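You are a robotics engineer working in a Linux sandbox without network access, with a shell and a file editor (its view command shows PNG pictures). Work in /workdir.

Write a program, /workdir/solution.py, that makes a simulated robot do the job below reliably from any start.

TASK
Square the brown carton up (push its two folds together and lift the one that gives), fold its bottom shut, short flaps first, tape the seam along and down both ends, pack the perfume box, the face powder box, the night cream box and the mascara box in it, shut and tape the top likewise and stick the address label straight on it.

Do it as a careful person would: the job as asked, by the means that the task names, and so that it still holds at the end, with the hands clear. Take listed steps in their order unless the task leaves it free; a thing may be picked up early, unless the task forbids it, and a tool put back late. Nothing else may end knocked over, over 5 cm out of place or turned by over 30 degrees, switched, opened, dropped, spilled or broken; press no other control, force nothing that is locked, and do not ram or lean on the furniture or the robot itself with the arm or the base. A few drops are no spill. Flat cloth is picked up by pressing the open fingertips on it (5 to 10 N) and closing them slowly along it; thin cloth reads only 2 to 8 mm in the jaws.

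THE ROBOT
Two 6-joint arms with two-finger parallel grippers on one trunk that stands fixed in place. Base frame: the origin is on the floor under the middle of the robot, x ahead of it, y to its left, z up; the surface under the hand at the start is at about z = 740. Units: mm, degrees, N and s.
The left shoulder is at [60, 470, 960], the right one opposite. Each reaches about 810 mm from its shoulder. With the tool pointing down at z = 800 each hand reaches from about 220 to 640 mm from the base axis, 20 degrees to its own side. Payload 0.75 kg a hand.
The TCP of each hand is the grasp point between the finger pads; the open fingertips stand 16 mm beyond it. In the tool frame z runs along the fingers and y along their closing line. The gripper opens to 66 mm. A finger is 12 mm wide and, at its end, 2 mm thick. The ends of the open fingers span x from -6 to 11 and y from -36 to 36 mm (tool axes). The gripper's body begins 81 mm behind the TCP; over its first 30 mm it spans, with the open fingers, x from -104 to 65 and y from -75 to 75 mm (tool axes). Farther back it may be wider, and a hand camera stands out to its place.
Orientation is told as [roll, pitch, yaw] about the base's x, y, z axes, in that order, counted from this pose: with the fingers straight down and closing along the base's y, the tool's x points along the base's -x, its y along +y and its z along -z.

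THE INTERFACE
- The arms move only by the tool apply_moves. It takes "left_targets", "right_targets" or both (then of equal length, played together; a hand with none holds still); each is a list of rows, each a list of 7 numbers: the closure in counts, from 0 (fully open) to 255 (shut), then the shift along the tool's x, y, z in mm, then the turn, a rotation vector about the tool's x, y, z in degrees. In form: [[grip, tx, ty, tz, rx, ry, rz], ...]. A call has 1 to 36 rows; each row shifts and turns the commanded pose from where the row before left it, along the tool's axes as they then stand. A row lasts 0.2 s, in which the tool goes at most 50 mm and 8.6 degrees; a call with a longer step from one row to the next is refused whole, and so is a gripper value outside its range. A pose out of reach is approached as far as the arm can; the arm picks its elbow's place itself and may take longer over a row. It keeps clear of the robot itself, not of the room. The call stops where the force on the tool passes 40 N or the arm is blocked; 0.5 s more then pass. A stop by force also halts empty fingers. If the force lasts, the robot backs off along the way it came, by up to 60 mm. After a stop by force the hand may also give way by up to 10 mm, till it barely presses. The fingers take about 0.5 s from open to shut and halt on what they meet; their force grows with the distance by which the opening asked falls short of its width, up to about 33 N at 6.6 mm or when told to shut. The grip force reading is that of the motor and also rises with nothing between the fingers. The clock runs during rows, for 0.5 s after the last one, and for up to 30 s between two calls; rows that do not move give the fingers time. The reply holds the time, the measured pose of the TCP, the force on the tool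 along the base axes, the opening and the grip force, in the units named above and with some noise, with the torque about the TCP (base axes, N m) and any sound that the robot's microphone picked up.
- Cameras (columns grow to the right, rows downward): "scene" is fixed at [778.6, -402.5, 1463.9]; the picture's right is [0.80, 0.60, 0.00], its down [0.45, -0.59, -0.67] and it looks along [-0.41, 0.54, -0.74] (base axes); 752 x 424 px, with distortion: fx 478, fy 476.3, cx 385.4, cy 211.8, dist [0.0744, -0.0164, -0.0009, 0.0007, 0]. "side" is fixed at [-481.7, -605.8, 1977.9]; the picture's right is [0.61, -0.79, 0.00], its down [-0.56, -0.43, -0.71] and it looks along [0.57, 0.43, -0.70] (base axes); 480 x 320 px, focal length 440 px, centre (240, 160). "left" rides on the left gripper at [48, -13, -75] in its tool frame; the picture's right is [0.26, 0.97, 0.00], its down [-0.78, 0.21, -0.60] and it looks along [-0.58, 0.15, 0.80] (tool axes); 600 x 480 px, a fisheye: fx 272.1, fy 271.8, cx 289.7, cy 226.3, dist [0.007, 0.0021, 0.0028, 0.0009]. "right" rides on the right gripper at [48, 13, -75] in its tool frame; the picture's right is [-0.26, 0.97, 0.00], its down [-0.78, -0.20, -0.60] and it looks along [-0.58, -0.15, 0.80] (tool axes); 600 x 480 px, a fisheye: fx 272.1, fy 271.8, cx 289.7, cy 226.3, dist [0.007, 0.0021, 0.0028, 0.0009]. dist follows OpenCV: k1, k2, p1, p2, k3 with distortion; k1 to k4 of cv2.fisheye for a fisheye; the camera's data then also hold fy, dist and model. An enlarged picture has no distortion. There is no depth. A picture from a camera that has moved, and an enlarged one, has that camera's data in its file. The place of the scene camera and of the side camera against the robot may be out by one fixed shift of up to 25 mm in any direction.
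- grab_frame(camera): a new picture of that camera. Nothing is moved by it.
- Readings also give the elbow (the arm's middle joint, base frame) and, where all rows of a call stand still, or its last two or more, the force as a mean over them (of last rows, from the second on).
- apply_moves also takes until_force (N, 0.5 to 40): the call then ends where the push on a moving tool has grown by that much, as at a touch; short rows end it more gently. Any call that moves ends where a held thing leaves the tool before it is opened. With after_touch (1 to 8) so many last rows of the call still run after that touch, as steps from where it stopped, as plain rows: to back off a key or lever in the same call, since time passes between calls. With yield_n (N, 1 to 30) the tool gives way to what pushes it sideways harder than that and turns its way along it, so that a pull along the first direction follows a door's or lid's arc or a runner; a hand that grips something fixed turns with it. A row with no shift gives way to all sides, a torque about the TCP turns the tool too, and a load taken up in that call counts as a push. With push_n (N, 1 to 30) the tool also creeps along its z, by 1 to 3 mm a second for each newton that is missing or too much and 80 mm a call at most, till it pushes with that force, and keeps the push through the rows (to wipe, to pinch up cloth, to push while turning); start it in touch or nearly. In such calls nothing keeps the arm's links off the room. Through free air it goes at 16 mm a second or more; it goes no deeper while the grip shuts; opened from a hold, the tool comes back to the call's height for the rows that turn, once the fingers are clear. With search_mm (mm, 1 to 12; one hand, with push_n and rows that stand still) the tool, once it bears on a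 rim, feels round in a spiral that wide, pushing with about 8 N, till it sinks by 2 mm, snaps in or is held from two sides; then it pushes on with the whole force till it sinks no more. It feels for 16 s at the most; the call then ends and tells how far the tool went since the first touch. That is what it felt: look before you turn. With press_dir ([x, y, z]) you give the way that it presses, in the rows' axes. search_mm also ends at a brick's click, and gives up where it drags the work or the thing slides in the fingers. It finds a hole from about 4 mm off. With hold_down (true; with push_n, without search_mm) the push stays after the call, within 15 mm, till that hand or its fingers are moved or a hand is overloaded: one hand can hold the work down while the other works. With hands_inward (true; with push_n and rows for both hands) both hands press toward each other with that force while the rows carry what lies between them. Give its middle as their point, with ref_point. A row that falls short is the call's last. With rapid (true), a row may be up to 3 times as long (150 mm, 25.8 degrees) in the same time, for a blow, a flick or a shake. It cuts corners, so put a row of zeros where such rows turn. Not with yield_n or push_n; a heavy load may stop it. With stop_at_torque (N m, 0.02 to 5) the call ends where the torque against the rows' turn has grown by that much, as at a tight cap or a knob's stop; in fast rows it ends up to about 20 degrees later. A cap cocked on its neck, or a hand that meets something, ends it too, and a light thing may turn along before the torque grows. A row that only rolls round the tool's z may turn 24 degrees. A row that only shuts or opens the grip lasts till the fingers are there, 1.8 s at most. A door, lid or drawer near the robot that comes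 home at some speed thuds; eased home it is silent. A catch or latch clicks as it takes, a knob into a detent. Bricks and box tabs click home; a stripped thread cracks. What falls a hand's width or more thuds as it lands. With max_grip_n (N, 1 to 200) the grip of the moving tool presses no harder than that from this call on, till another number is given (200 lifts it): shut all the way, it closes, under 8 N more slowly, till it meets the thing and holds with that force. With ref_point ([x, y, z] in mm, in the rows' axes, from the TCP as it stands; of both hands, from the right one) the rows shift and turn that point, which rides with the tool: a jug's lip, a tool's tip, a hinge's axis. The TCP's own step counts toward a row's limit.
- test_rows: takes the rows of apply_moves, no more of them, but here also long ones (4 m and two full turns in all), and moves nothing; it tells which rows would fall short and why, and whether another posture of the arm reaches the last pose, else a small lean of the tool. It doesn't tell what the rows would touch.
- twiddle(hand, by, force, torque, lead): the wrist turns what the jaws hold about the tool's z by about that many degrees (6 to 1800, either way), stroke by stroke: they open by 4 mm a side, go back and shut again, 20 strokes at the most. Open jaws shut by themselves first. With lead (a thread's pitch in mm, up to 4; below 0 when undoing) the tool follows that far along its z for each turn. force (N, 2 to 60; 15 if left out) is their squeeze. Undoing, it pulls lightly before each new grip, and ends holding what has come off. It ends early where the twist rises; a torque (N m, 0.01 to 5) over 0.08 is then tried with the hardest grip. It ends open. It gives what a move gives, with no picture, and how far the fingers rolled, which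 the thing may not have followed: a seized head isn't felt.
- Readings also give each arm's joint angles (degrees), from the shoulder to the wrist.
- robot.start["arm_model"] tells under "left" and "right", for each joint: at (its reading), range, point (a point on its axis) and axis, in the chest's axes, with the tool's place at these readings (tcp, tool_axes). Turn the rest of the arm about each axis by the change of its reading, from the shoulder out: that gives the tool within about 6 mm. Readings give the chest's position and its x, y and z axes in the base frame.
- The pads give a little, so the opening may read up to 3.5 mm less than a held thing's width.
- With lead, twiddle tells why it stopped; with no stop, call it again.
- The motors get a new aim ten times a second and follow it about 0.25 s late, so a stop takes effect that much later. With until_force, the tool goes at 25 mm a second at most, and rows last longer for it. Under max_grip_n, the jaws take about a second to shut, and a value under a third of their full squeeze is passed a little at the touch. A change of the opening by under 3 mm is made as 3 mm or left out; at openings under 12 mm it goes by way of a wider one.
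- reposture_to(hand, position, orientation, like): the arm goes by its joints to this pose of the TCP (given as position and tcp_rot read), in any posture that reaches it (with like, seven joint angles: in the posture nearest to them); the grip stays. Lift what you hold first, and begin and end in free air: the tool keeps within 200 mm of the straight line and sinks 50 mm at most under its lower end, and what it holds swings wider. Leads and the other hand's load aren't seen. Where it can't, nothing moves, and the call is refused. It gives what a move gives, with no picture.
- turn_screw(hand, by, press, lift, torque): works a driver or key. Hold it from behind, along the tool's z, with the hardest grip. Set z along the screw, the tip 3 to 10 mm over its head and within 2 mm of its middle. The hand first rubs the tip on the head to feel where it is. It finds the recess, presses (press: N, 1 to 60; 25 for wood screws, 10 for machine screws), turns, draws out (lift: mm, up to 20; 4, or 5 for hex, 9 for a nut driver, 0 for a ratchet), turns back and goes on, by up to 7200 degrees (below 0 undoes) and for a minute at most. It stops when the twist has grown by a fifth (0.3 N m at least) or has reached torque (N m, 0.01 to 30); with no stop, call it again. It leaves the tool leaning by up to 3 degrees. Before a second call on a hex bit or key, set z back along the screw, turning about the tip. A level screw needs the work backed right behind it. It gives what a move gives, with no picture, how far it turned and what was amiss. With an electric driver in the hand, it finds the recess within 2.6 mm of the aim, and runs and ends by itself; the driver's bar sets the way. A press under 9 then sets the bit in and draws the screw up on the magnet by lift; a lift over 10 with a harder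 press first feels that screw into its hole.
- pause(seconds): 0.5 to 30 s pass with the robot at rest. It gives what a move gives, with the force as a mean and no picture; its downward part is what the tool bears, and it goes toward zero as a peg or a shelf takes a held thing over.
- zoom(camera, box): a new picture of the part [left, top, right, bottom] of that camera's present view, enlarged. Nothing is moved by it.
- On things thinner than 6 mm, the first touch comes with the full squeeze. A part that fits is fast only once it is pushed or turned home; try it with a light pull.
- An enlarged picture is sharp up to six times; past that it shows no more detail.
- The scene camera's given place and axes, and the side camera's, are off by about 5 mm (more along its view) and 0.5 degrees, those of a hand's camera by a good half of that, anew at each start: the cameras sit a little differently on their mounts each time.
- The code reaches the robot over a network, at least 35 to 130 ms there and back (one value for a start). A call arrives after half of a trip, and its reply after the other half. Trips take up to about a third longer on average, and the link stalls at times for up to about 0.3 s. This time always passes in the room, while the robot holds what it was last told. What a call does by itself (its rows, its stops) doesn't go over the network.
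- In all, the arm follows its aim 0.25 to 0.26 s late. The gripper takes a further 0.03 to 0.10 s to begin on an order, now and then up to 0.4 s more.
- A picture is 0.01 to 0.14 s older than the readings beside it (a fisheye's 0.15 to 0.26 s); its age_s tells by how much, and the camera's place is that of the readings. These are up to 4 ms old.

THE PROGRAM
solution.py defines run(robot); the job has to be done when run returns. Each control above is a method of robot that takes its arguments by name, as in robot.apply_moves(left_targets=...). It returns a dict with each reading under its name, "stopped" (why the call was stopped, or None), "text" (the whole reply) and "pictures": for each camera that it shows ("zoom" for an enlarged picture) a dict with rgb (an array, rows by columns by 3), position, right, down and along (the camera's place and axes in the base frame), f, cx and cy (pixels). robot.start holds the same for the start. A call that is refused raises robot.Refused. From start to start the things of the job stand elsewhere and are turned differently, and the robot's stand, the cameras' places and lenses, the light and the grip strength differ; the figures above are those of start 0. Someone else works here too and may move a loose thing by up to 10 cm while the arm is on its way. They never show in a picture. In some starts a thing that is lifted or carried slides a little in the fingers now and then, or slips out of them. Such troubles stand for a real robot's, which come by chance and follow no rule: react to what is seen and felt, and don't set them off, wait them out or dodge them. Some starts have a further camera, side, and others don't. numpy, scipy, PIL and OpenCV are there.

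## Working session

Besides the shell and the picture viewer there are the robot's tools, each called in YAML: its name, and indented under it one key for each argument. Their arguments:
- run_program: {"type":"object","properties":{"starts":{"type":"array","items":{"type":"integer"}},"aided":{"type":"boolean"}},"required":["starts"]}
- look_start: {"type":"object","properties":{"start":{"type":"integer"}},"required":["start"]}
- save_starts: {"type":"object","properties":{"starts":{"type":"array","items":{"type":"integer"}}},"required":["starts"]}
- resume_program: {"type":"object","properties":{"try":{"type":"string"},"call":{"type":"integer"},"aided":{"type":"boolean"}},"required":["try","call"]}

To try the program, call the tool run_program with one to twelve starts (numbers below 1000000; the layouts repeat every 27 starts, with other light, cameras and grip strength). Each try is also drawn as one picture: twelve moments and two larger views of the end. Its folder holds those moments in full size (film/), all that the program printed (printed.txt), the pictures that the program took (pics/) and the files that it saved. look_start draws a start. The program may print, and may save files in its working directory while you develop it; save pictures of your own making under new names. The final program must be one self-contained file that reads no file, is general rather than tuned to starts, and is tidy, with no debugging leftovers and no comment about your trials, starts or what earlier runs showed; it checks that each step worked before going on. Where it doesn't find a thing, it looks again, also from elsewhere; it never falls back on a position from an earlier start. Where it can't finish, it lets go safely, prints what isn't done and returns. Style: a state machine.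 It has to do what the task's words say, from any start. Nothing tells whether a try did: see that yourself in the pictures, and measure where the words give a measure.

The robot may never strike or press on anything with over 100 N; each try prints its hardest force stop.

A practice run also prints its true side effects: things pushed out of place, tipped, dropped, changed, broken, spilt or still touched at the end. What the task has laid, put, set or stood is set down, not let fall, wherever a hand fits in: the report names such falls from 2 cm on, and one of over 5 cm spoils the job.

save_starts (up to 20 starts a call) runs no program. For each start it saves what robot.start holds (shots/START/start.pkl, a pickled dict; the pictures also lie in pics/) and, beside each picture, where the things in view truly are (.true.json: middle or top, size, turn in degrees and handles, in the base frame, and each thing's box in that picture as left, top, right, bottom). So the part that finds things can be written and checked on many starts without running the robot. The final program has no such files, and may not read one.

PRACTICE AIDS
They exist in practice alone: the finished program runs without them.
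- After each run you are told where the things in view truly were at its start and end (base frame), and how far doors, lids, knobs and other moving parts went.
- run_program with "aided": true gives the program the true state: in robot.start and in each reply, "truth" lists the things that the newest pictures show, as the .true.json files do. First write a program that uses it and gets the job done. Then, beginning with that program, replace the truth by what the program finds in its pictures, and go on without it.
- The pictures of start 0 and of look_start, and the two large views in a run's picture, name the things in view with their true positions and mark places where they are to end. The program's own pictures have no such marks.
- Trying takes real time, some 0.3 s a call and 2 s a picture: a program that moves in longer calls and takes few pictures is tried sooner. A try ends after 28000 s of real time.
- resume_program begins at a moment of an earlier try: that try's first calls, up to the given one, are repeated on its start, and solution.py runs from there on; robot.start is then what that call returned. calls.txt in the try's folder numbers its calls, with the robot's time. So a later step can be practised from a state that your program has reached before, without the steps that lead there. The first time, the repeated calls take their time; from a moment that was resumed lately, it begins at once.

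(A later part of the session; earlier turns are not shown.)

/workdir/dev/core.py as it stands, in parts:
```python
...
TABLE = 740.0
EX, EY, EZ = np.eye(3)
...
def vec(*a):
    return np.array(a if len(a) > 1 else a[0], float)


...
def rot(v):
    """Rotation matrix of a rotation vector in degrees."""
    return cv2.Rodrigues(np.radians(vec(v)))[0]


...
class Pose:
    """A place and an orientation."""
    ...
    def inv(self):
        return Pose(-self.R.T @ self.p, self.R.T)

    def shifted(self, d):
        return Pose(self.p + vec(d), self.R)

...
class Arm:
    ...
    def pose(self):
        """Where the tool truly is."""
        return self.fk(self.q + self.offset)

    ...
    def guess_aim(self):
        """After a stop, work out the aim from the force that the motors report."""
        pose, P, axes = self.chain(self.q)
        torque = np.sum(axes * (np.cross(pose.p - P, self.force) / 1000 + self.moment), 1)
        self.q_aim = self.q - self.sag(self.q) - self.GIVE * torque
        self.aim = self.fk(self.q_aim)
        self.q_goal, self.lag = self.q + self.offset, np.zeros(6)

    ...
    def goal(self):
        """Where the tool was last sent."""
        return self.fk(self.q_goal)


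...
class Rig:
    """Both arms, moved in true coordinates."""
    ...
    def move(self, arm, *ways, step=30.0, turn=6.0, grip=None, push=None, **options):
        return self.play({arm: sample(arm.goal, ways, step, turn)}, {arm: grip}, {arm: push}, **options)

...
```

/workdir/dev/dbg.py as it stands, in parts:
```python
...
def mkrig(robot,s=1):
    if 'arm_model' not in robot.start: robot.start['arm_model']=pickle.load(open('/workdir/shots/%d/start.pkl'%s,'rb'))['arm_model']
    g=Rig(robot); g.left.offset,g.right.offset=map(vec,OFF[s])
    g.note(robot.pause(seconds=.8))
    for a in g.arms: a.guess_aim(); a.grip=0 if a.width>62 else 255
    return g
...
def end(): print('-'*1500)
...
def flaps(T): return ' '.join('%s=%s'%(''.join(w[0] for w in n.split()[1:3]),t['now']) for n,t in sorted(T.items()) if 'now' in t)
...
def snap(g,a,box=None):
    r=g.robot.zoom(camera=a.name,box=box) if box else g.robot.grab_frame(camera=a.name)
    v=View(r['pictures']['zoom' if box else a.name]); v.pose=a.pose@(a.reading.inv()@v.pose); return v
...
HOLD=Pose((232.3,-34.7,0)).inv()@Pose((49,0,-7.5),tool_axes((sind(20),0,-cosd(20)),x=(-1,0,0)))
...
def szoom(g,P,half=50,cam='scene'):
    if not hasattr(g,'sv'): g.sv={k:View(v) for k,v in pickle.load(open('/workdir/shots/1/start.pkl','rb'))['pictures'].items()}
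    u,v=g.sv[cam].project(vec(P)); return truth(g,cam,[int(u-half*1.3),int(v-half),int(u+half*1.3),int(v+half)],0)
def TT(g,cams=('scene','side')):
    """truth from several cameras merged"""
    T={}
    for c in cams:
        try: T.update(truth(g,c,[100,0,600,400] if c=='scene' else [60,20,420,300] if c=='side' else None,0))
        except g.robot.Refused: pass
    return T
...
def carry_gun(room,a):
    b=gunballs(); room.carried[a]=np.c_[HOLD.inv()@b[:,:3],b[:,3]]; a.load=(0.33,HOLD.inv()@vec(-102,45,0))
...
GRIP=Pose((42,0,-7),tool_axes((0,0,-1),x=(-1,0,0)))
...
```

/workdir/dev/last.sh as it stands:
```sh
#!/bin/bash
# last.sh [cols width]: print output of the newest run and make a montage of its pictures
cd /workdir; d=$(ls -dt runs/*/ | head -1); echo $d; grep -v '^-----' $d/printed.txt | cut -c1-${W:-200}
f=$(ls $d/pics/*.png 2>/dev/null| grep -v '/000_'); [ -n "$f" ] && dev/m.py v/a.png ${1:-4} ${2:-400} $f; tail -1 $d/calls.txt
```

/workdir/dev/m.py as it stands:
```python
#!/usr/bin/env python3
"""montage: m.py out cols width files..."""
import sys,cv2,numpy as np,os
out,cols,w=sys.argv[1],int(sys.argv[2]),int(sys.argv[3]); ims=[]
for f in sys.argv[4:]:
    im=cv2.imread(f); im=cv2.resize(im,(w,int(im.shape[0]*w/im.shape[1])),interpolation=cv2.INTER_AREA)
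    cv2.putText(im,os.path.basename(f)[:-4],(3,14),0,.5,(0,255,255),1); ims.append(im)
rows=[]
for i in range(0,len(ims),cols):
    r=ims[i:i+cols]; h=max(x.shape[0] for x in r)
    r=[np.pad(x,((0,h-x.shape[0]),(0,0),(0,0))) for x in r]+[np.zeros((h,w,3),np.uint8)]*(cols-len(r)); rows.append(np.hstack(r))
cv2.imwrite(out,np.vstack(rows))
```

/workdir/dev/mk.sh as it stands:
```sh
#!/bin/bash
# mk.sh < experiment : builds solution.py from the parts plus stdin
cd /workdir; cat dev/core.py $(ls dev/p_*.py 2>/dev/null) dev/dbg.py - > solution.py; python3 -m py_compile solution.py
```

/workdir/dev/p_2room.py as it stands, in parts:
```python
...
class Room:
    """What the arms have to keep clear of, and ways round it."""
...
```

resume_program:
  try: "052_start1"
  call: 222
  aided: true

```text
start 1: the program ran to its end; ended at 438 s after 59 calls; force stops 0; side effects: pc carton back bottom is still touched; pc gun is still touched; picture: runs/054_start1/film.png
truly, at the start (base frame, mm): perfume box middle [323.0, 280.0, 757.0], turned 13.0 degrees; brown carton inside top [355.0, 105.0, 813.0], turned -90.0 degrees; face powder box middle [459.0, -317.0, 752.0], turned -10.0 degrees; night cream box middle [473.0, 291.0, 758.0], turned 164.0 degrees; mascara box middle [359.0, -225.0, 751.0], turned 175.0 degrees; address label middle [513.0, -240.0, 815.0], turned -90.0 degrees; brown carton left bottom flap middle [318.0, 135.0, 748.0], turned to 0.0 degrees (shut 90.0, open 0.0); brown carton front bottom flap middle [314.0, 105.0, 742.0], turned to 0.0 degrees (shut 90.0, open 0.0); brown carton left wall middle [395.0, 135.0, 748.0], turned to 2.0 degrees (shut 90.0, open 0.0); brown carton back bottom flap middle [314.0, -35.0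, 751.0], turned to 0.0 degrees (shut 90.0, open 0.0); brown carton right bottom flap middle [318.0, -65.0, 744.0], turned to -0.0 degrees (shut 90.0, open 0.0); brown carton left top flap middle [472.0, 135.0, 748.0], turned to 0.0 degrees (shut 90.0, open 0.0); brown carton front top flap middle [476.0, 105.0, 742.0], turned to 0.0 degrees (shut 90.0, open 0.0); brown carton back wall middle [395.0, -35.0, 751.0], turned to 178.0 degrees (shut 90.0, open 0.0); brown carton right wall middle [395.0, -65.0, 744.0], turned to 2.0 degrees (shut 90.0, open 0.0); brown carton back top flap middle [476.0, -35.0, 751.0], turned to 0.0 degrees (shut 90.0, open 0.0)
truly, at the end (base frame, mm): brown carton middle [402.0, 112.0, 856.0], turned -158.0 degrees; perfume box middle [323.0, 280.0, 757.0], turned 13.0 degrees; brown carton inside top [429.0, 46.0, 896.0], turned -158.0 degrees; face powder box middle [459.0, -317.0, 752.0], turned -10.0 degrees; night cream box middle [472.0, 292.0, 758.0], turned 163.0 degrees; mascara box middle [359.0, -225.0, 751.0], turned 175.0 degrees; address label middle [513.0, -240.0, 815.0], turned -90.0 degrees; brown carton back bottom flap middle [441.0, 12.0, 902.0], turned to 90.3 degrees (shut 90.0, open 0.0); brown carton back wall middle [454.0, -22.0, 856.0], turned to 90.5 degrees (shut 90.0, open 0.0); brown carton right bottom flap middle [367.0, 21.0, 898.0], turned to 90.0 degrees (shut 90.0, open 0.0); red tape gun middle [572.0, 101.0, 1086.0], turned -166.0 degrees; brown carton front bottom flap middle [415.0, 79.0, 902.0], turned to 90.2 degrees (shut 90.0, open 0.0); brown carton left bottom flap middle [490.0, 70.0, 898.0], turned to 90.0 degrees (shut 90.0, open 0.0); brown carton right wall middle [334.0, 8.0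, 856.0], turned to 89.5 degrees (shut 90.0, open 0.0); brown carton back top flap middle [455.0, -23.0, 775.0], turned to -1.7 degrees (shut 90.0, open 0.0); brown carton left wall middle [523.0, 83.0, 856.0], turned to 89.5 degrees (shut 90.0, open 0.0)
truly, parts that move: brown carton left bottom flap turns from 90 (shut) to 0 (open) degrees: 0 at the start, 0 to 90 on the way, 90 at the end; brown carton front bottom flap turns from 90 (shut) to 0 (open) degrees: 0 at the start, 0 to 90.3 on the way, 90.2 at the end; brown carton left wall turns from 90 (shut) to 0 (open) degrees: 2 at the start, 2 to 89.5 on the way, 89.5 at the end; brown carton back bottom flap turns from 90 (shut) to 0 (open) degrees: 0 at the start, 0 to 90.3 on the way, 90.3 at the end; brown carton right bottom flap turns from 90 (shut) to 0 (open) degrees: -0 at the start, -0 to 90 on the way, 90 at the end; brown carton left top flap turns from 90 (shut) to 0 (open) degrees: 0 at the start, -1.2 to 0 on the way, -1.2 at the end; brown carton front top flap turns from 90 (shut) to 0 (open) degrees: 0 at the start, 0 to 0 on the way, 0 at the end; brown carton back wall turns from 90 (shut) to 0 (open) degrees: 178 at the start, 90.5 to 178 on the way, 90.5 at the end
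 [-1.   2.  -1.1] w 21.8 c [-0.1  3.5  0. ] []
(115, 108, 32) read [114.1   4.4  99. ] true [120.3  12.1  90.6  35.2] F [ 1.9  0.1 -1.9] w 21.8 c [-0.1  3.5  0. ] []
(115, 108, 42) read [112.7   5.3  90.6] true [120.7  12.4  82.8  44.5] F [ 9.3 -5.8 -7. ] w 21.8 c [-0.1  3.5  0. ] []
(115, 108, 50) read [117.8   7.7  97.8] true [125.5  13.3  91.1  51.7] F [ 9.7 -5.6 -5.8] w 21.8 c [-0.1  3.5  0. ] []
(115, 108, 56) read [123.2   8.3  99.9] true [132.4  12.4  93.9  58. ] F [10.9 -5.2 -5. ] w 22.0 c [-0.1  3.5  0. ] []
(115, 108, 62) read [128.2  10.  104.3] true [138.4  14.4  99.6  64.6] F [11.3 -4.5 -1. ] w 22.0 c [-0.1  3.5  0. ] []
(115, 108, 70) read [133.5   9.4 109.6] true [146.6  15.2 106.5  73.5] F [11.1 -3.5 -1.2] w 22.0 c [-0.1  3.6  0. ] []
(150, 108, 70) read [149.4   3.5 103.8] true [161.7  12.1 100.5  73.9] F [-4.5  4.3 -3. ] w 22.1 c [-0.1  3.5  0. ] []
(150, 215, 70) read [152.1   1.1 201. ] true [164.    9.9 197.4  73.1] F [ 2.2 -1.1 -7.4] w 22.0 c [-0.1  3.6  0. ] []
---------------------------------------------------------------------------------------------------------------------------------------------------------------------------------------------------------------------------------------------------------------------------------------------------------------------------------------------------------------------------------------------------------------------------------------------------------------------------------------------------------------------------------------------------------------------------------------------------------------------------------------------------------------------------------------------------------------------------------------------------------------------------------------------------------------------------------------------------------------------------------------------------------------------------------------------------------------------------------------------------------------------------------------------------------------------------------------------------------------------------------------------------------------------------------------------------------------------------------------------------------------------------------------------------------------------------------------------------------------------------------------------------------------------------------------------------------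---------------------------------------------------------------------------------------------------
```

```bash
cd /workdir && dev/last.sh 4 400 >/tmp/o; cat /tmp/o; python3 - <<'E'
import glob,os
d=sorted(glob.glob('/workdir/runs/*/'))[-1]
from PIL import Image
fs=[f for f in sorted(glob.glob(d+'pics/*.png'))]
print([(os.path.basename(f),Image.open(f).size) for f in fs][-14:])
E
```

```text
runs/054_start1/
[ 52.1  13.5 118.  158.7  43.2  33.7] {'table': np.float64(98.99902789609223), 'deck': np.float64(98.31506755790356), 'carton': np.float64(18.000264372858425), 'other arm': np.float64(35.5549835694568
start slip [-5.9 -1.9 -1.3 -3.6] res [-0.5 -0.9 -0.   0.5  0.9  0. ]
(-128, 110, 68) read [-128.6    2.9  106.1] true [-125.3    0.8  106.1   68.8] F [-0.5  2.3 -2.7] w 21.8 c [0. 0. 0.] []
(-113, 110, 68) read [-120.5    0.6  108.7] true [-118.     2.   108.1   68.8] F [-4.9  5.3 -1.6] w 21.8 c [0. 0. 0.] []
(-113, 125, 68) read [-117.6    0.6  120.1] true [-115.2    3.2  120.1   68.7] F [-3.9 -1.8 -7.9] w 21.8 c [0. 0. 0.] []
(-113, 160, 68) read [-113.7   -0.2  157. ] true [-111.7    0.9  157.1   68.3] F [-1.5 -0.4 -8.5] w 21.8 c [0. 0. 0.] []
(-114, 186, 72) read [-112.5   -2.   186.7] true [-111.8   -2.2  187.2   71.8] F [ 0.5 -0.7 -7.7] w 21.8 c [0. 0. 0.] []
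(-92, 184, 80) read [-76.6   0.5 183.5] true [-74.6   1.2 184.1  82.7] F [ 1.4 -5.  -5.1] w 21.8 c [0. 0. 0.] []
(-88, 178, 82) read [-80.6   0.7 177.1] true [-77.7   1.9 177.7  83.6] F [0.4 0.5 2.3] w 21.8 c [0. 0. 0.] ['heard: rip']
(-55, 178, 90) read [-51.4   0.5 177.6] true [-51.   -0.3 178.2  90.5] F [-1.9  3.3  0.2] w 21.8 c [0. 0. 0.] ['heard: rip']
{'table': np.float64(161.74225208060568), 'deck': np.float64(193.4202401710611), 'carton': np.float64(-8.257747919394319), 'other arm': np.float64(14.310118865107654)}
(30, 178, 75) read [ 30.    0.2 177.8] true [ 32.8   2.7 177.   75.7] F [-3.3  4.   1.1] w 21.8 c [-0.2  3.2  0. ] ['heard: rip, rip, rip, rip, rip']
(104, 178, 40) read [118.3  10.3 163.8] true [120.3  16.2 159.1  43.3] F [-4.   3.7 -3.6] w 21.8 c [-0.1  3.5  0. ] []
(114, 174, 36) read [121.2   5.3 160.9] true [125.9  11.4 155.8  39.5] F [-5.9  4.1 -2.8] w 21.8 c [-0.1  3.5  0. ] []
(116, 160, 33) read [116.1   3.7 149.1] true [119.8  10.6 143.8  35.8] F [-4.9  4.  -2.5] w 21.8 c [-0.1  3.5  0. ] []
(115, 135, 32) read [114.2   4.2 123.5] true [120.6   9.4 114.8  35.1] F [-1.   2.  -1.1] w 21.8 c [-0.1  3.5  0. ] []
(115, 108, 32) read [114.1   4.4  99. ] true [120.3  12.1  90.6  35.2] F [ 1.9  0.1 -1.9] w 21.8 c [-0.1  3.5  0. ] []
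(115, 108, 42) read [112.7   5.3  90.6] true [120.7  12.4  82.8  44.5] F [ 9.3 -5.8 -7. ] w 21.8 c [-0.1  3.5  0. ] []
(115, 108, 50) read [117.8   7.7  97.8] true [125.5  13.3  91.1  51.7] F [ 9.7 -5.6 -5.8] w 21.8 c [-0.1  3.5  0. ] []
(115, 108, 56) read [123.2   8.3  99.9] true [132.4  12.4  93.9  58. ] F [10.9 -5.2 -5. ] w 22.0 c [-0.1  3.5  0. ] []
(115, 108, 62) read [128.2  10.  104.3] true [138.4  14.4  99.6  64.6] F [11.3 -4.5 -1. ] w 22.0 c [-0.1  3.5  0. ] []
(115, 108, 70) read [133.5   9.4 109.6] true [146.6  15.2 106.5  73.5] F [11.1 -3.5 -1.2] w 22.0 c [-0.1  3.6  0. ] []
(150, 108, 70) read [149.4   3.5 103.8] true [161.7  12.1 100.5  73.9] F [-4.5  4.3 -3. ] w 22.1 c [-0.1  3.5  0. ] []
(150, 215, 70) read [152.1   1.1 201. ] true [164.    9.9 197.4  73.1] F [ 2.2 -1.1 -7.4] w 22.0 c [-0.1  3.6  0. ] []
281 438.2 s zoom
[('299_zoom.png', (752, 421)), ('301_zoom.png', (752, 421)), ('302_zoom.png', (752, 421)), ('304_zoom.png', (752, 421)), ('306_zoom.png', (752, 421)), ('308_zoom.png', (752, 421)), ('309_zoom.png', (752, 421)), ('311_zoom.png', (752, 421)), ('313_zoom.png', (752, 421)), ('314_zoom.png', (752, 421)), ('317_zoom.png', (752, 421)), ('318_zoom.png', (752, 421)), ('320_zoom.png', (752, 421)), ('321_zoom.png', (752, 421))]
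```

```bash
cd /workdir/runs/054_start1 && ls pics/*.png | tr '\n' ' '; python3 - <<'E'
import json,glob
for f in sorted(glob.glob('pics/*.json')):
    j=json.load(open(f)); print(f[5:8],round(j['f']),end=' | ')
E
```

```text
pics/261_zoom.png pics/262_zoom.png pics/265_zoom.png pics/266_zoom.png pics/268_zoom.png pics/270_zoom.png pics/272_zoom.png pics/274_zoom.png pics/275_zoom.png pics/278_zoom.png pics/280_zoom.png pics/282_zoom.png pics/284_zoom.png pics/289_zoom.png pics/293_zoom.png pics/295_zoom.png pics/297_zoom.png pics/299_zoom.png pics/301_zoom.png pics/302_zoom.png pics/304_zoom.png pics/306_zoom.png pics/308_zoom.png pics/309_zoom.png pics/311_zoom.png pics/313_zoom.png pics/314_zoom.png pics/317_zoom.png pics/318_zoom.png pics/320_zoom.png pics/321_zoom.png 261 594 | 262 363 | 265 594 | 266 363 | 268 594 | 270 594 | 272 594 | 274 594 | 275 2143 | 278 594 | 280 594 | 282 594 | 284 594 | 289 594 | 293 594 | 295 594 | 297 594 | 299 594 | 301 594 | 302 2144 | 304 594 | 306 594 | 308 594 | 309 2144 | 311 594 | 313 594 | 314 2144 | 317 594 | 318 2146 | 320 594 | 321 2151 | 
```

View /workdir/runs/054_start1/film.png

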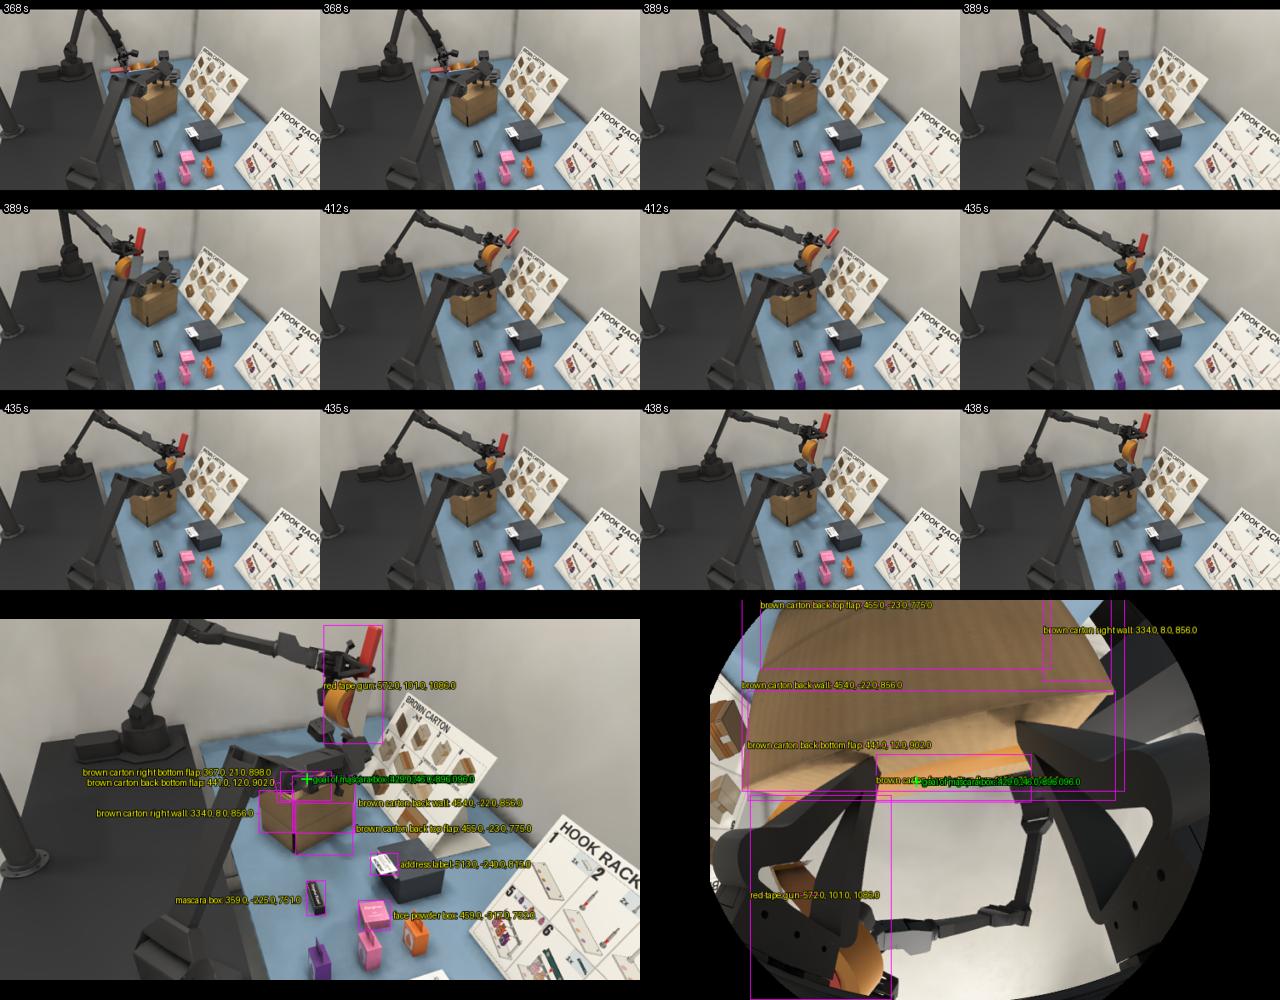

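```bash
cd /workdir/runs/054_start1/pics && ../../../dev/m.py /workdir/v/a.png 3 530 275_zoom.png 289_zoom.png 293_zoom.png 302_zoom.png 309_zoom.png 321_zoom.png
```

```text
(no output)
```

View /workdir/v/a.png

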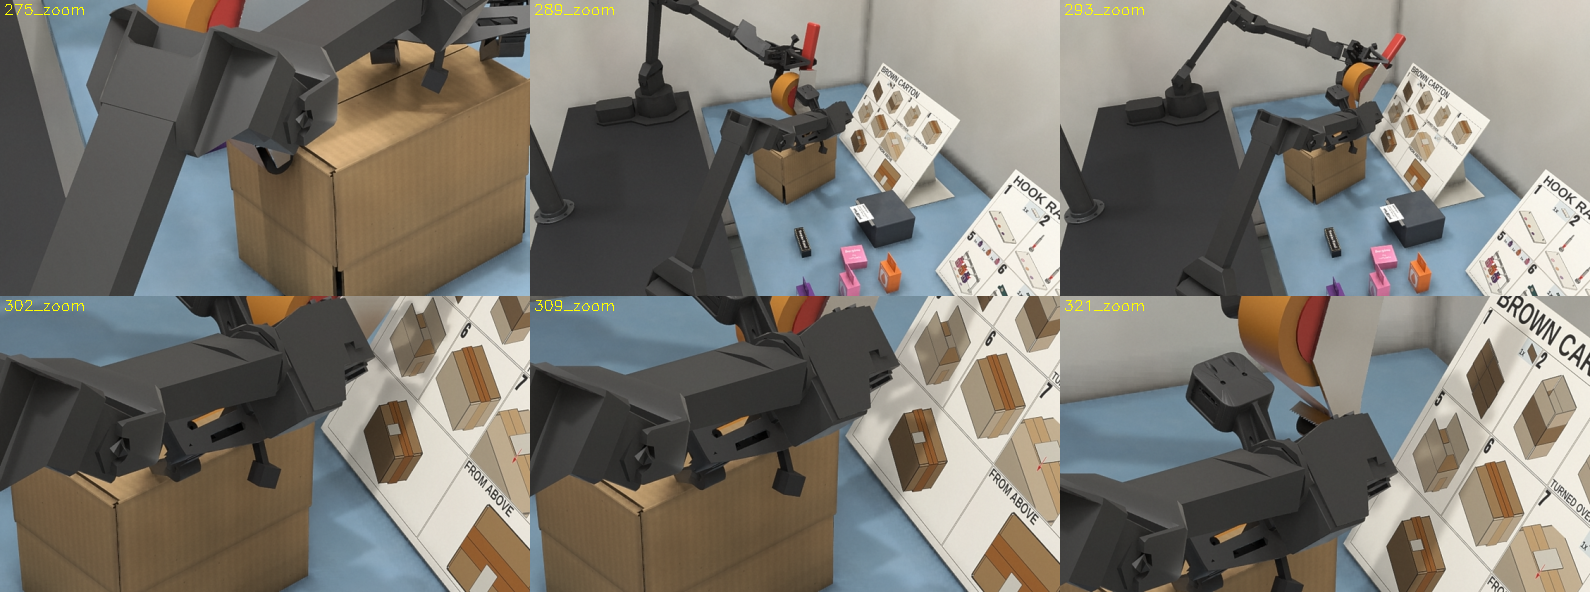

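```bash
cd /workdir && dev/mk.sh <<'E'
def run(robot):
    global HOLD
    g=mkrig(robot); L,R=g.arms; room=Room(g); HOLD=Pose((232.3,-34.7,0)).inv()@GRIP; carry_gun(room,L); L.guess_aim()
    S=Pose((429,46,TABLE),rot(22*EZ))
    g.move(L,L.goal.shifted((-120,220,20))); g.move(R,R.pose.shifted((0,0,30)),step=8)
    T=TT(g); print(flaps(T))
    g.move(R,R.goal.shifted((0,-60,120))); snap(g,R)
    szoom(g,S@vec(0,0,140),55,'side'); 
    g.move(R,R.goal.shifted((-60,-200,0))); szoom(g,S@vec(0,0,140),70,'scene')
    end()
E
```

```text
(no output)
```

resume_program:
  try: "054_start1"
  call: 281
  aided: true

```text
start 1: the program ran to its end; ended at 448 s after 10 calls; force stops 0; side effects: pc gun is still touched; picture: runs/055_start1/film.png
truly, at the start (base frame, mm): perfume box middle [323.0, 280.0, 757.0], turned 13.0 degrees; brown carton inside top [355.0, 105.0, 813.0], turned -90.0 degrees; face powder box middle [459.0, -317.0, 752.0], turned -10.0 degrees; night cream box middle [473.0, 291.0, 758.0], turned 164.0 degrees; mascara box middle [359.0, -225.0, 751.0], turned 175.0 degrees; address label middle [513.0, -240.0, 815.0], turned -90.0 degrees; brown carton left bottom flap middle [318.0, 135.0, 748.0], turned to 0.0 degrees (shut 90.0, open 0.0); brown carton front bottom flap middle [314.0, 105.0, 742.0], turned to 0.0 degrees (shut 90.0, open 0.0); brown carton left wall middle [395.0, 135.0, 748.0], turned to 2.0 degrees (shut 90.0, open 0.0); brown carton back bottom flap middle [314.0, -35.0, 751.0], turned to 0.0 degrees (shut 90.0, open 0.0); brown carton right bottom flap middle [318.0, -65.0, 744.0], turned to -0.0 degrees (shut 90.0, open 0.0); brown carton left top flap middle [472.0, 135.0, 748.0],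 turned to 0.0 degrees (shut 90.0, open 0.0); brown carton front top flap middle [476.0, 105.0, 742.0], turned to 0.0 degrees (shut 90.0, open 0.0); brown carton back wall middle [395.0, -35.0, 751.0], turned to 178.0 degrees (shut 90.0, open 0.0); brown carton right wall middle [395.0, -65.0, 744.0], turned to 2.0 degrees (shut 90.0, open 0.0); brown carton back top flap middle [476.0, -35.0, 751.0], turned to 0.0 degrees (shut 90.0, open 0.0)
truly, at the end (base frame, mm): brown carton middle [403.0, 111.0, 856.0], turned -158.0 degrees; perfume box middle [323.0, 280.0, 757.0], turned 13.0 degrees; brown carton inside top [429.0, 45.0, 896.0], turned -158.0 degrees; face powder box middle [459.0, -317.0, 752.0], turned -10.0 degrees; night cream box middle [472.0, 292.0, 758.0], turned 163.0 degrees; mascara box middle [359.0, -225.0, 751.0], turned 175.0 degrees; address label middle [513.0, -240.0, 815.0], turned -90.0 degrees; red tape gun middle [452.0, 317.0, 1106.0], turned -158.0 degrees; pink sponge pack middle [405.0, -410.0, 785.0], turned -90.0 degrees; purple sponge pack middle [305.0, -410.0, 785.0], turned -90.0 degrees; brown carton back bottom flap middle [442.0, 11.0, 902.0], turned to 90.3 degrees (shut 90.0, open 0.0); brown carton back wall middle [455.0, -23.0, 856.0], turned to 90.5 degrees (shut 90.0, open 0.0); brown carton right bottom flap middle [367.0, 20.0, 898.0], turned to 90.0 degrees (shut 90.0, open 0.0); orange sponge pack middle [505.0, -410.0, 785.0], turned -90.0 degrees; brown carton front bottom flap middle [416.0, 78.0, 902.0], turned to 90.2 degrees (shut 90.0, open 0.0); brown carton left bottom flap middle [490.0, 69.0, 898.0], turned to 90.0 degrees (shut 90.0, open 0.0)
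truly, parts that move: brown carton left bottom flap turns from 90 (shut) to 0 (open) degrees: 0 at the start, 0 to 90 on the way, 90 at the end; brown carton front bottom flap turns from 90 (shut) to 0 (open) degrees: 0 at the start, 0 to 90.3 on the way, 90.2 at the end; brown carton left wall turns from 90 (shut) to 0 (open) degrees: 2 at the start, 2 to 89.5 on the way, 89.5 at the end; brown carton back bottom flap turns from 90 (shut) to 0 (open) degrees: 0 at the start, 0 to 90.3 on the way, 90.3 at the end; brown carton right bottom flap turns from 90 (shut) to 0 (open) degrees: -0 at the start, -0 to 90 on the way, 90 at the end; brown carton left top flap turns from 90 (shut) to 0 (open) degrees: 0 at the start, -1.2 to 0 on the way, -1.2 at the end; brown carton front top flap turns from 90 (shut) to 0 (open) degrees: 0 at the start, 0 to 0 on the way, 0 at the end; brown carton back wall turns from 90 (shut) to 0 (open) degrees: 178 at the start, 90.5 to 178 on the way, 90.5 at the end
bb=90.3 bt=-1.1 bw=90.5 fb=90.2 lb=90.0 lw=89.5 rb=90.0 rw=89.5
--------------------------------------------------------------------------------------------------------------------------------------------------------------------------------------------------------------------------------------------------------------------------------------------------------------------------------------------------------------------------------------------------------------------------------------------------------------------------------------------------------------------------------------------------------------------------------------------------------------------------------------------------------------------------------------------------------------------------------------------------------------------------------------------------------------------------------------------------------------------------------------------------------------------------------------------------------------------------------------------------------------------------------------------------------------------------------------------------------------------------------------------------------------------------------------------------------------------------------------------------------------------------------------------------------------------------------------------------------------------------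----------------------------------------------------------------------------------------------------------------------------------------------------------------------------------
```

```bash
cd /workdir && d=$(ls -dt runs/*/ | head -1); head -3 $d/printed.txt | cut -c1-200; dev/m.py v/a.png 3 600 $(ls $d/pics/*.png | tail -3)
```

```text
bb=90.3 bt=-1.1 bw=90.5 fb=90.2 lb=90.0 lw=89.5 rb=90.0 rw=89.5
--------------------------------------------------------------------------------------------------------------------------------------------------------------------------------------------------------
```

View /workdir/v/a.png

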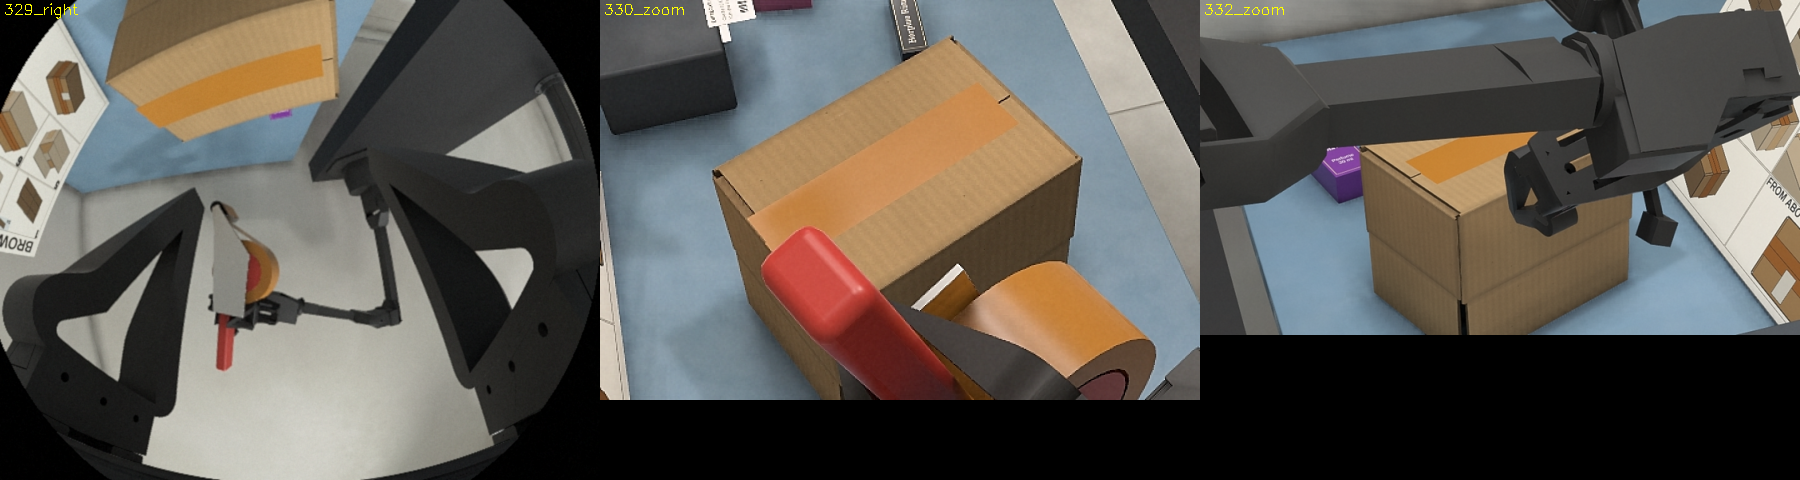

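```bash
cd /workdir && cat >> dev/dbg.py <<'E'
HEARD=[]
_note=Rig.note
def note(self,reply):
    HEARD.extend(l for l in reply['text'].split('\n') if not l.startswith(('left','right','chest','time','stops so'))); return _note(self,reply)
Rig.note=note
def heard():
    h=HEARD[:]; HEARD.clear(); return [x.replace('heard: ','') for x in h]
E
dev/mk.sh <<'E'
def run(robot):
    global HOLD
    g=mkrig(robot); L,R=g.arms; room=Room(g); HOLD=Pose((232.3,-34.7,0)).inv()@GRIP; carry_gun(room,L); L.guess_aim()
    S=Pose((429,46,TABLE),rot(22*EZ))
    g.move(L,L.goal.shifted((-170,30,0))); szoom(g,S@vec(70,0,120),45,'side'); 
    end()
E
tail -2 runs/055_start1/calls.txt
```

```text
290 447.6 s apply_moves
291 447.6 s zoom
```

resume_program:
  try: "055_start1"
  call: 291
  aided: true

```text
start 1: the program ran to its end; ended at 451 s after 3 calls; force stops 0; side effects: pc gun is still touched; picture: runs/056_start1/film.png
truly, at the start (base frame, mm): perfume box middle [323.0, 280.0, 757.0], turned 13.0 degrees; brown carton inside top [355.0, 105.0, 813.0], turned -90.0 degrees; face powder box middle [459.0, -317.0, 752.0], turned -10.0 degrees; night cream box middle [473.0, 291.0, 758.0], turned 164.0 degrees; mascara box middle [359.0, -225.0, 751.0], turned 175.0 degrees; address label middle [513.0, -240.0, 815.0], turned -90.0 degrees; brown carton left bottom flap middle [318.0, 135.0, 748.0], turned to 0.0 degrees (shut 90.0, open 0.0); brown carton front bottom flap middle [314.0, 105.0, 742.0], turned to 0.0 degrees (shut 90.0, open 0.0); brown carton left wall middle [395.0, 135.0, 748.0], turned to 2.0 degrees (shut 90.0, open 0.0); brown carton back bottom flap middle [314.0, -35.0, 751.0], turned to 0.0 degrees (shut 90.0, open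 0.0); brown carton right bottom flap middle [318.0, -65.0, 744.0], turned to -0.0 degrees (shut 90.0, open 0.0); brown carton left top flap middle [472.0, 135.0, 748.0], turned to 0.0 degrees (shut 90.0, open 0.0); brown carton front top flap middle [476.0, 105.0, 742.0], turned to 0.0 degrees (shut 90.0, open 0.0); brown carton back wall middle [395.0, -35.0, 751.0], turned to 178.0 degrees (shut 90.0, open 0.0); brown carton right wall middle [395.0, -65.0, 744.0], turned to 2.0 degrees (shut 90.0, open 0.0); brown carton back top flap middle [476.0, -35.0, 751.0], turned to 0.0 degrees (shut 90.0, open 0.0)
truly, at the end (base frame, mm): brown carton middle [403.0, 111.0, 856.0], turned -158.0 degrees; perfume box middle [323.0, 280.0, 757.0], turned 13.0 degrees; brown carton inside top [429.0, 45.0, 896.0], turned -158.0 degrees; face powder box middle [459.0, -317.0, 752.0], turned -10.0 degrees; night cream box middle [472.0, 292.0, 758.0], turned 163.0 degrees; mascara box middle [359.0, -225.0, 751.0], turned 175.0 degrees; address label middle [513.0, -240.0, 815.0], turned -90.0 degrees; red tape gun middle [283.0, 350.0, 1105.0], turned -160.0 degrees; pink sponge pack middle [405.0, -410.0, 785.0], turned -90.0 degrees; purple sponge pack middle [305.0, -410.0, 785.0], turned -90.0 degrees; brown carton back bottom flap middle [442.0, 11.0, 902.0], turned to 90.3 degrees (shut 90.0, open 0.0); brown carton back wall middle [455.0, -23.0, 856.0], turned to 90.5 degrees (shut 90.0, open 0.0); brown carton right bottom flap middle [367.0, 20.0, 898.0], turned to 90.0 degrees (shut 90.0, open 0.0); orange sponge pack middle [505.0, -410.0, 785.0], turned -90.0 degrees; label feeder middle [576.0, -240.0, 777.0], turned -90.0 degrees; brown carton right wall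 middle [334.0, 7.0, 856.0], turned to 89.5 degrees (shut 90.0, open 0.0)
truly, parts that move: brown carton left bottom flap turns from 90 (shut) to 0 (open) degrees: 0 at the start, 0 to 90 on the way, 90 at the end; brown carton front bottom flap turns from 90 (shut) to 0 (open) degrees: 0 at the start, 0 to 90.2 on the way, 90.2 at the end; brown carton left wall turns from 90 (shut) to 0 (open) degrees: 2 at the start, 2 to 89.5 on the way, 89.5 at the end; brown carton back bottom flap turns from 90 (shut) to 0 (open) degrees: 0 at the start, 0 to 90.3 on the way, 90.3 at the end; brown carton right bottom flap turns from 90 (shut) to 0 (open) degrees: -0 at the start, -0 to 90 on the way, 90 at the end; brown carton left top flap turns from 90 (shut) to 0 (open) degrees: 0 at the start, 0 to 0 on the way, 0 at the end; brown carton front top flap turns from 90 (shut) to 0 (open) degrees: 0 at the start, 0 to 0 on the way, 0 at the end; brown carton back wall turns from 90 (shut) to 0 (open) degrees: 178 at the start, 90.5 to 178 on the way, 90.5 at the end
----------------------------------------------------------------------------------------------------------------------------------------------------------------------------------------------------------------------------------------------------------------------------------------------------------------------------------------------------------------------------------------------------------------------------------------------------------------------------------------------------------------------------------------------------------------------------------------------------------------------------------------------------------------------------------------------------------------------------------------------------------------------------------------------------------------------------------------------------------------------------------------------------------------------------------------------------------------------------------------------------------------------------------------------------------------------------------------------------------------------------------------------------------------------------------------------------------------------------------------------------------------------------------------------------------------------------------------------------------------------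--------------------------------------------------------------------------------------------------------------------------------------------------------------------------------------
```

```bash
cd /workdir && d=$(ls -dt runs/*/ | head -1); dev/m.py v/a.png 1 600 $(ls $d/pics/*.png | tail -1)
```

```text
(no output)
```

View /workdir/v/a.png

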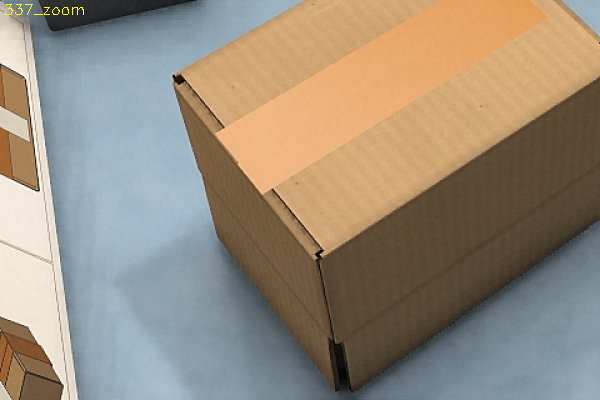

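```bash
cd /workdir && python3 - <<'E'
import cv2,numpy as np,glob
a=cv2.imread(sorted(glob.glob('runs/056_start1/pics/*.png'))[-1]); print(a.shape)
h,w=a.shape[:2]; c=a[int(h*.15):int(h*.85),int(w*.25):int(w*.6)].astype(float)
c=cv2.resize(np.clip(255*(c/255)**.6,0,255).astype('uint8'),None,fx=2.5,fy=2.5,interpolation=cv2.INTER_CUBIC)
b=cv2.imread('runs/049_start1/pics/'+sorted(f.split('/')[-1] for f in glob.glob('runs/049_start1/pics/*.png'))[-3])
b=cv2.resize(b,None,fx=c.shape[0]/b.shape[0],fy=c.shape[0]/b.shape[0])[:c.shape[0]]
cv2.imwrite('v/a.png',np.hstack([c[:b.shape[0]],b]))
E
```

```text
(320, 480, 3)
```

View /workdir/v/a.png

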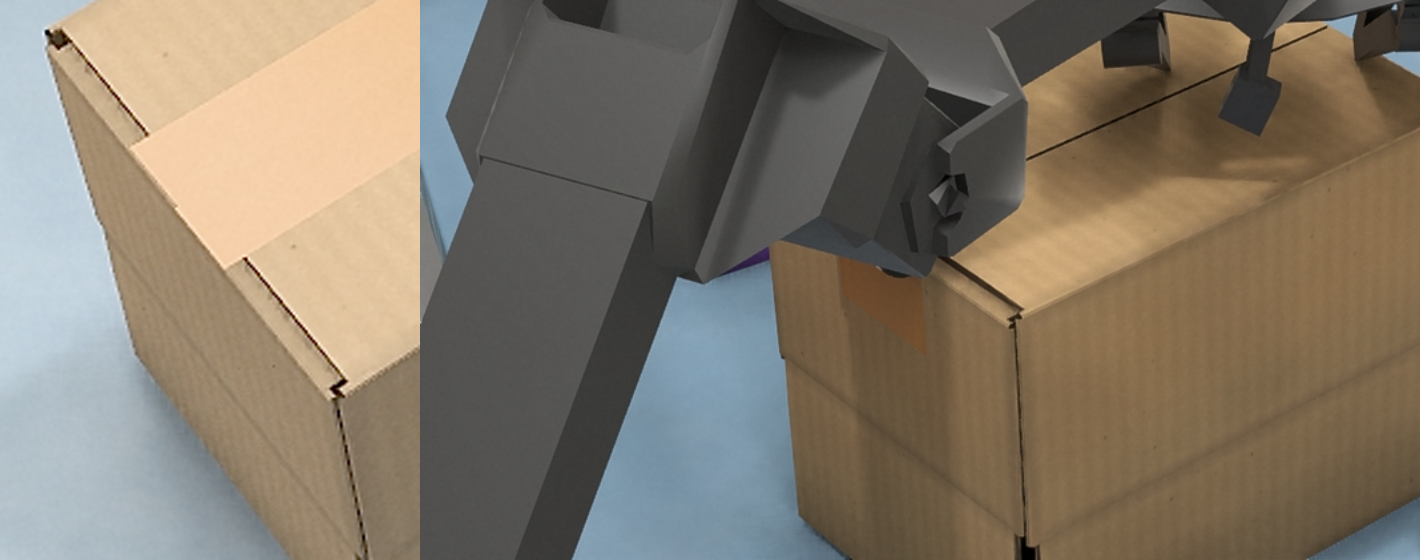

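```bash
cd /workdir && ls runs/026_start1/pics runs/027_start1/pics runs/024_start1/pics | tr '\n' ' '; ls runs/027_start1 runs/026_start1 runs/024_start1; ls -t v | head -30
```

```text
runs/024_start1/pics: 135_zoom.json 135_zoom.png 139_zoom.json 139_zoom.png  runs/026_start1/pics: 000_left.json 000_left.png 000_right.json 000_right.png 000_scene.json 000_scene.png 000_side.json 000_side.png 005_left.json 005_left.png  runs/027_start1/pics: 000_left.json 000_left.png 000_right.json 000_right.png 000_scene.json 000_scene.png 000_side.json 000_side.png 005_left.json 005_left.png 006_zoom.json 006_zoom.png 009_left.json 009_left.png 017_zoom.json 017_zoom.png 019_zoom.json 019_zoom.png 020_left.json 020_left.png runs/024_start1:
calls.txt
film
film.png
pics
printed.txt
solution.py

runs/026_start1:
calls.txt
film
film.png
pics
printed.txt
solution.py

runs/027_start1:
calls.txt
film
film.png
o1.png
o2.png
pics
printed.txt
solution.py
a.png
layouts.png
poster.png
lay2.png
lay1.png
lay0.png
```

```bash
cd /workdir && dev/m.py v/a.png 2 800 runs/027_start1/o1.png runs/027_start1/o2.png runs/027_start1/pics/017_zoom.png runs/027_start1/pics/019_zoom.png; grep -n ortho runs/027_start1/solution.py | tail -3
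```

```text
414:def ortho(v,F,u0,u1,v0,v1,S=4,name=None,step=10):
429:            v=snap(g,L,[int(uv[0]-70),int(uv[1]-70),int(uv[0]+70),int(uv[1]+70)]); ortho(v,Pose(H+(0,0,z)),180,270,-60,40,8,'o1.png')
430:        else: ortho(v,Pose(H+(0,0,z)),-70,260,-60,100,4,'o2.png')
```

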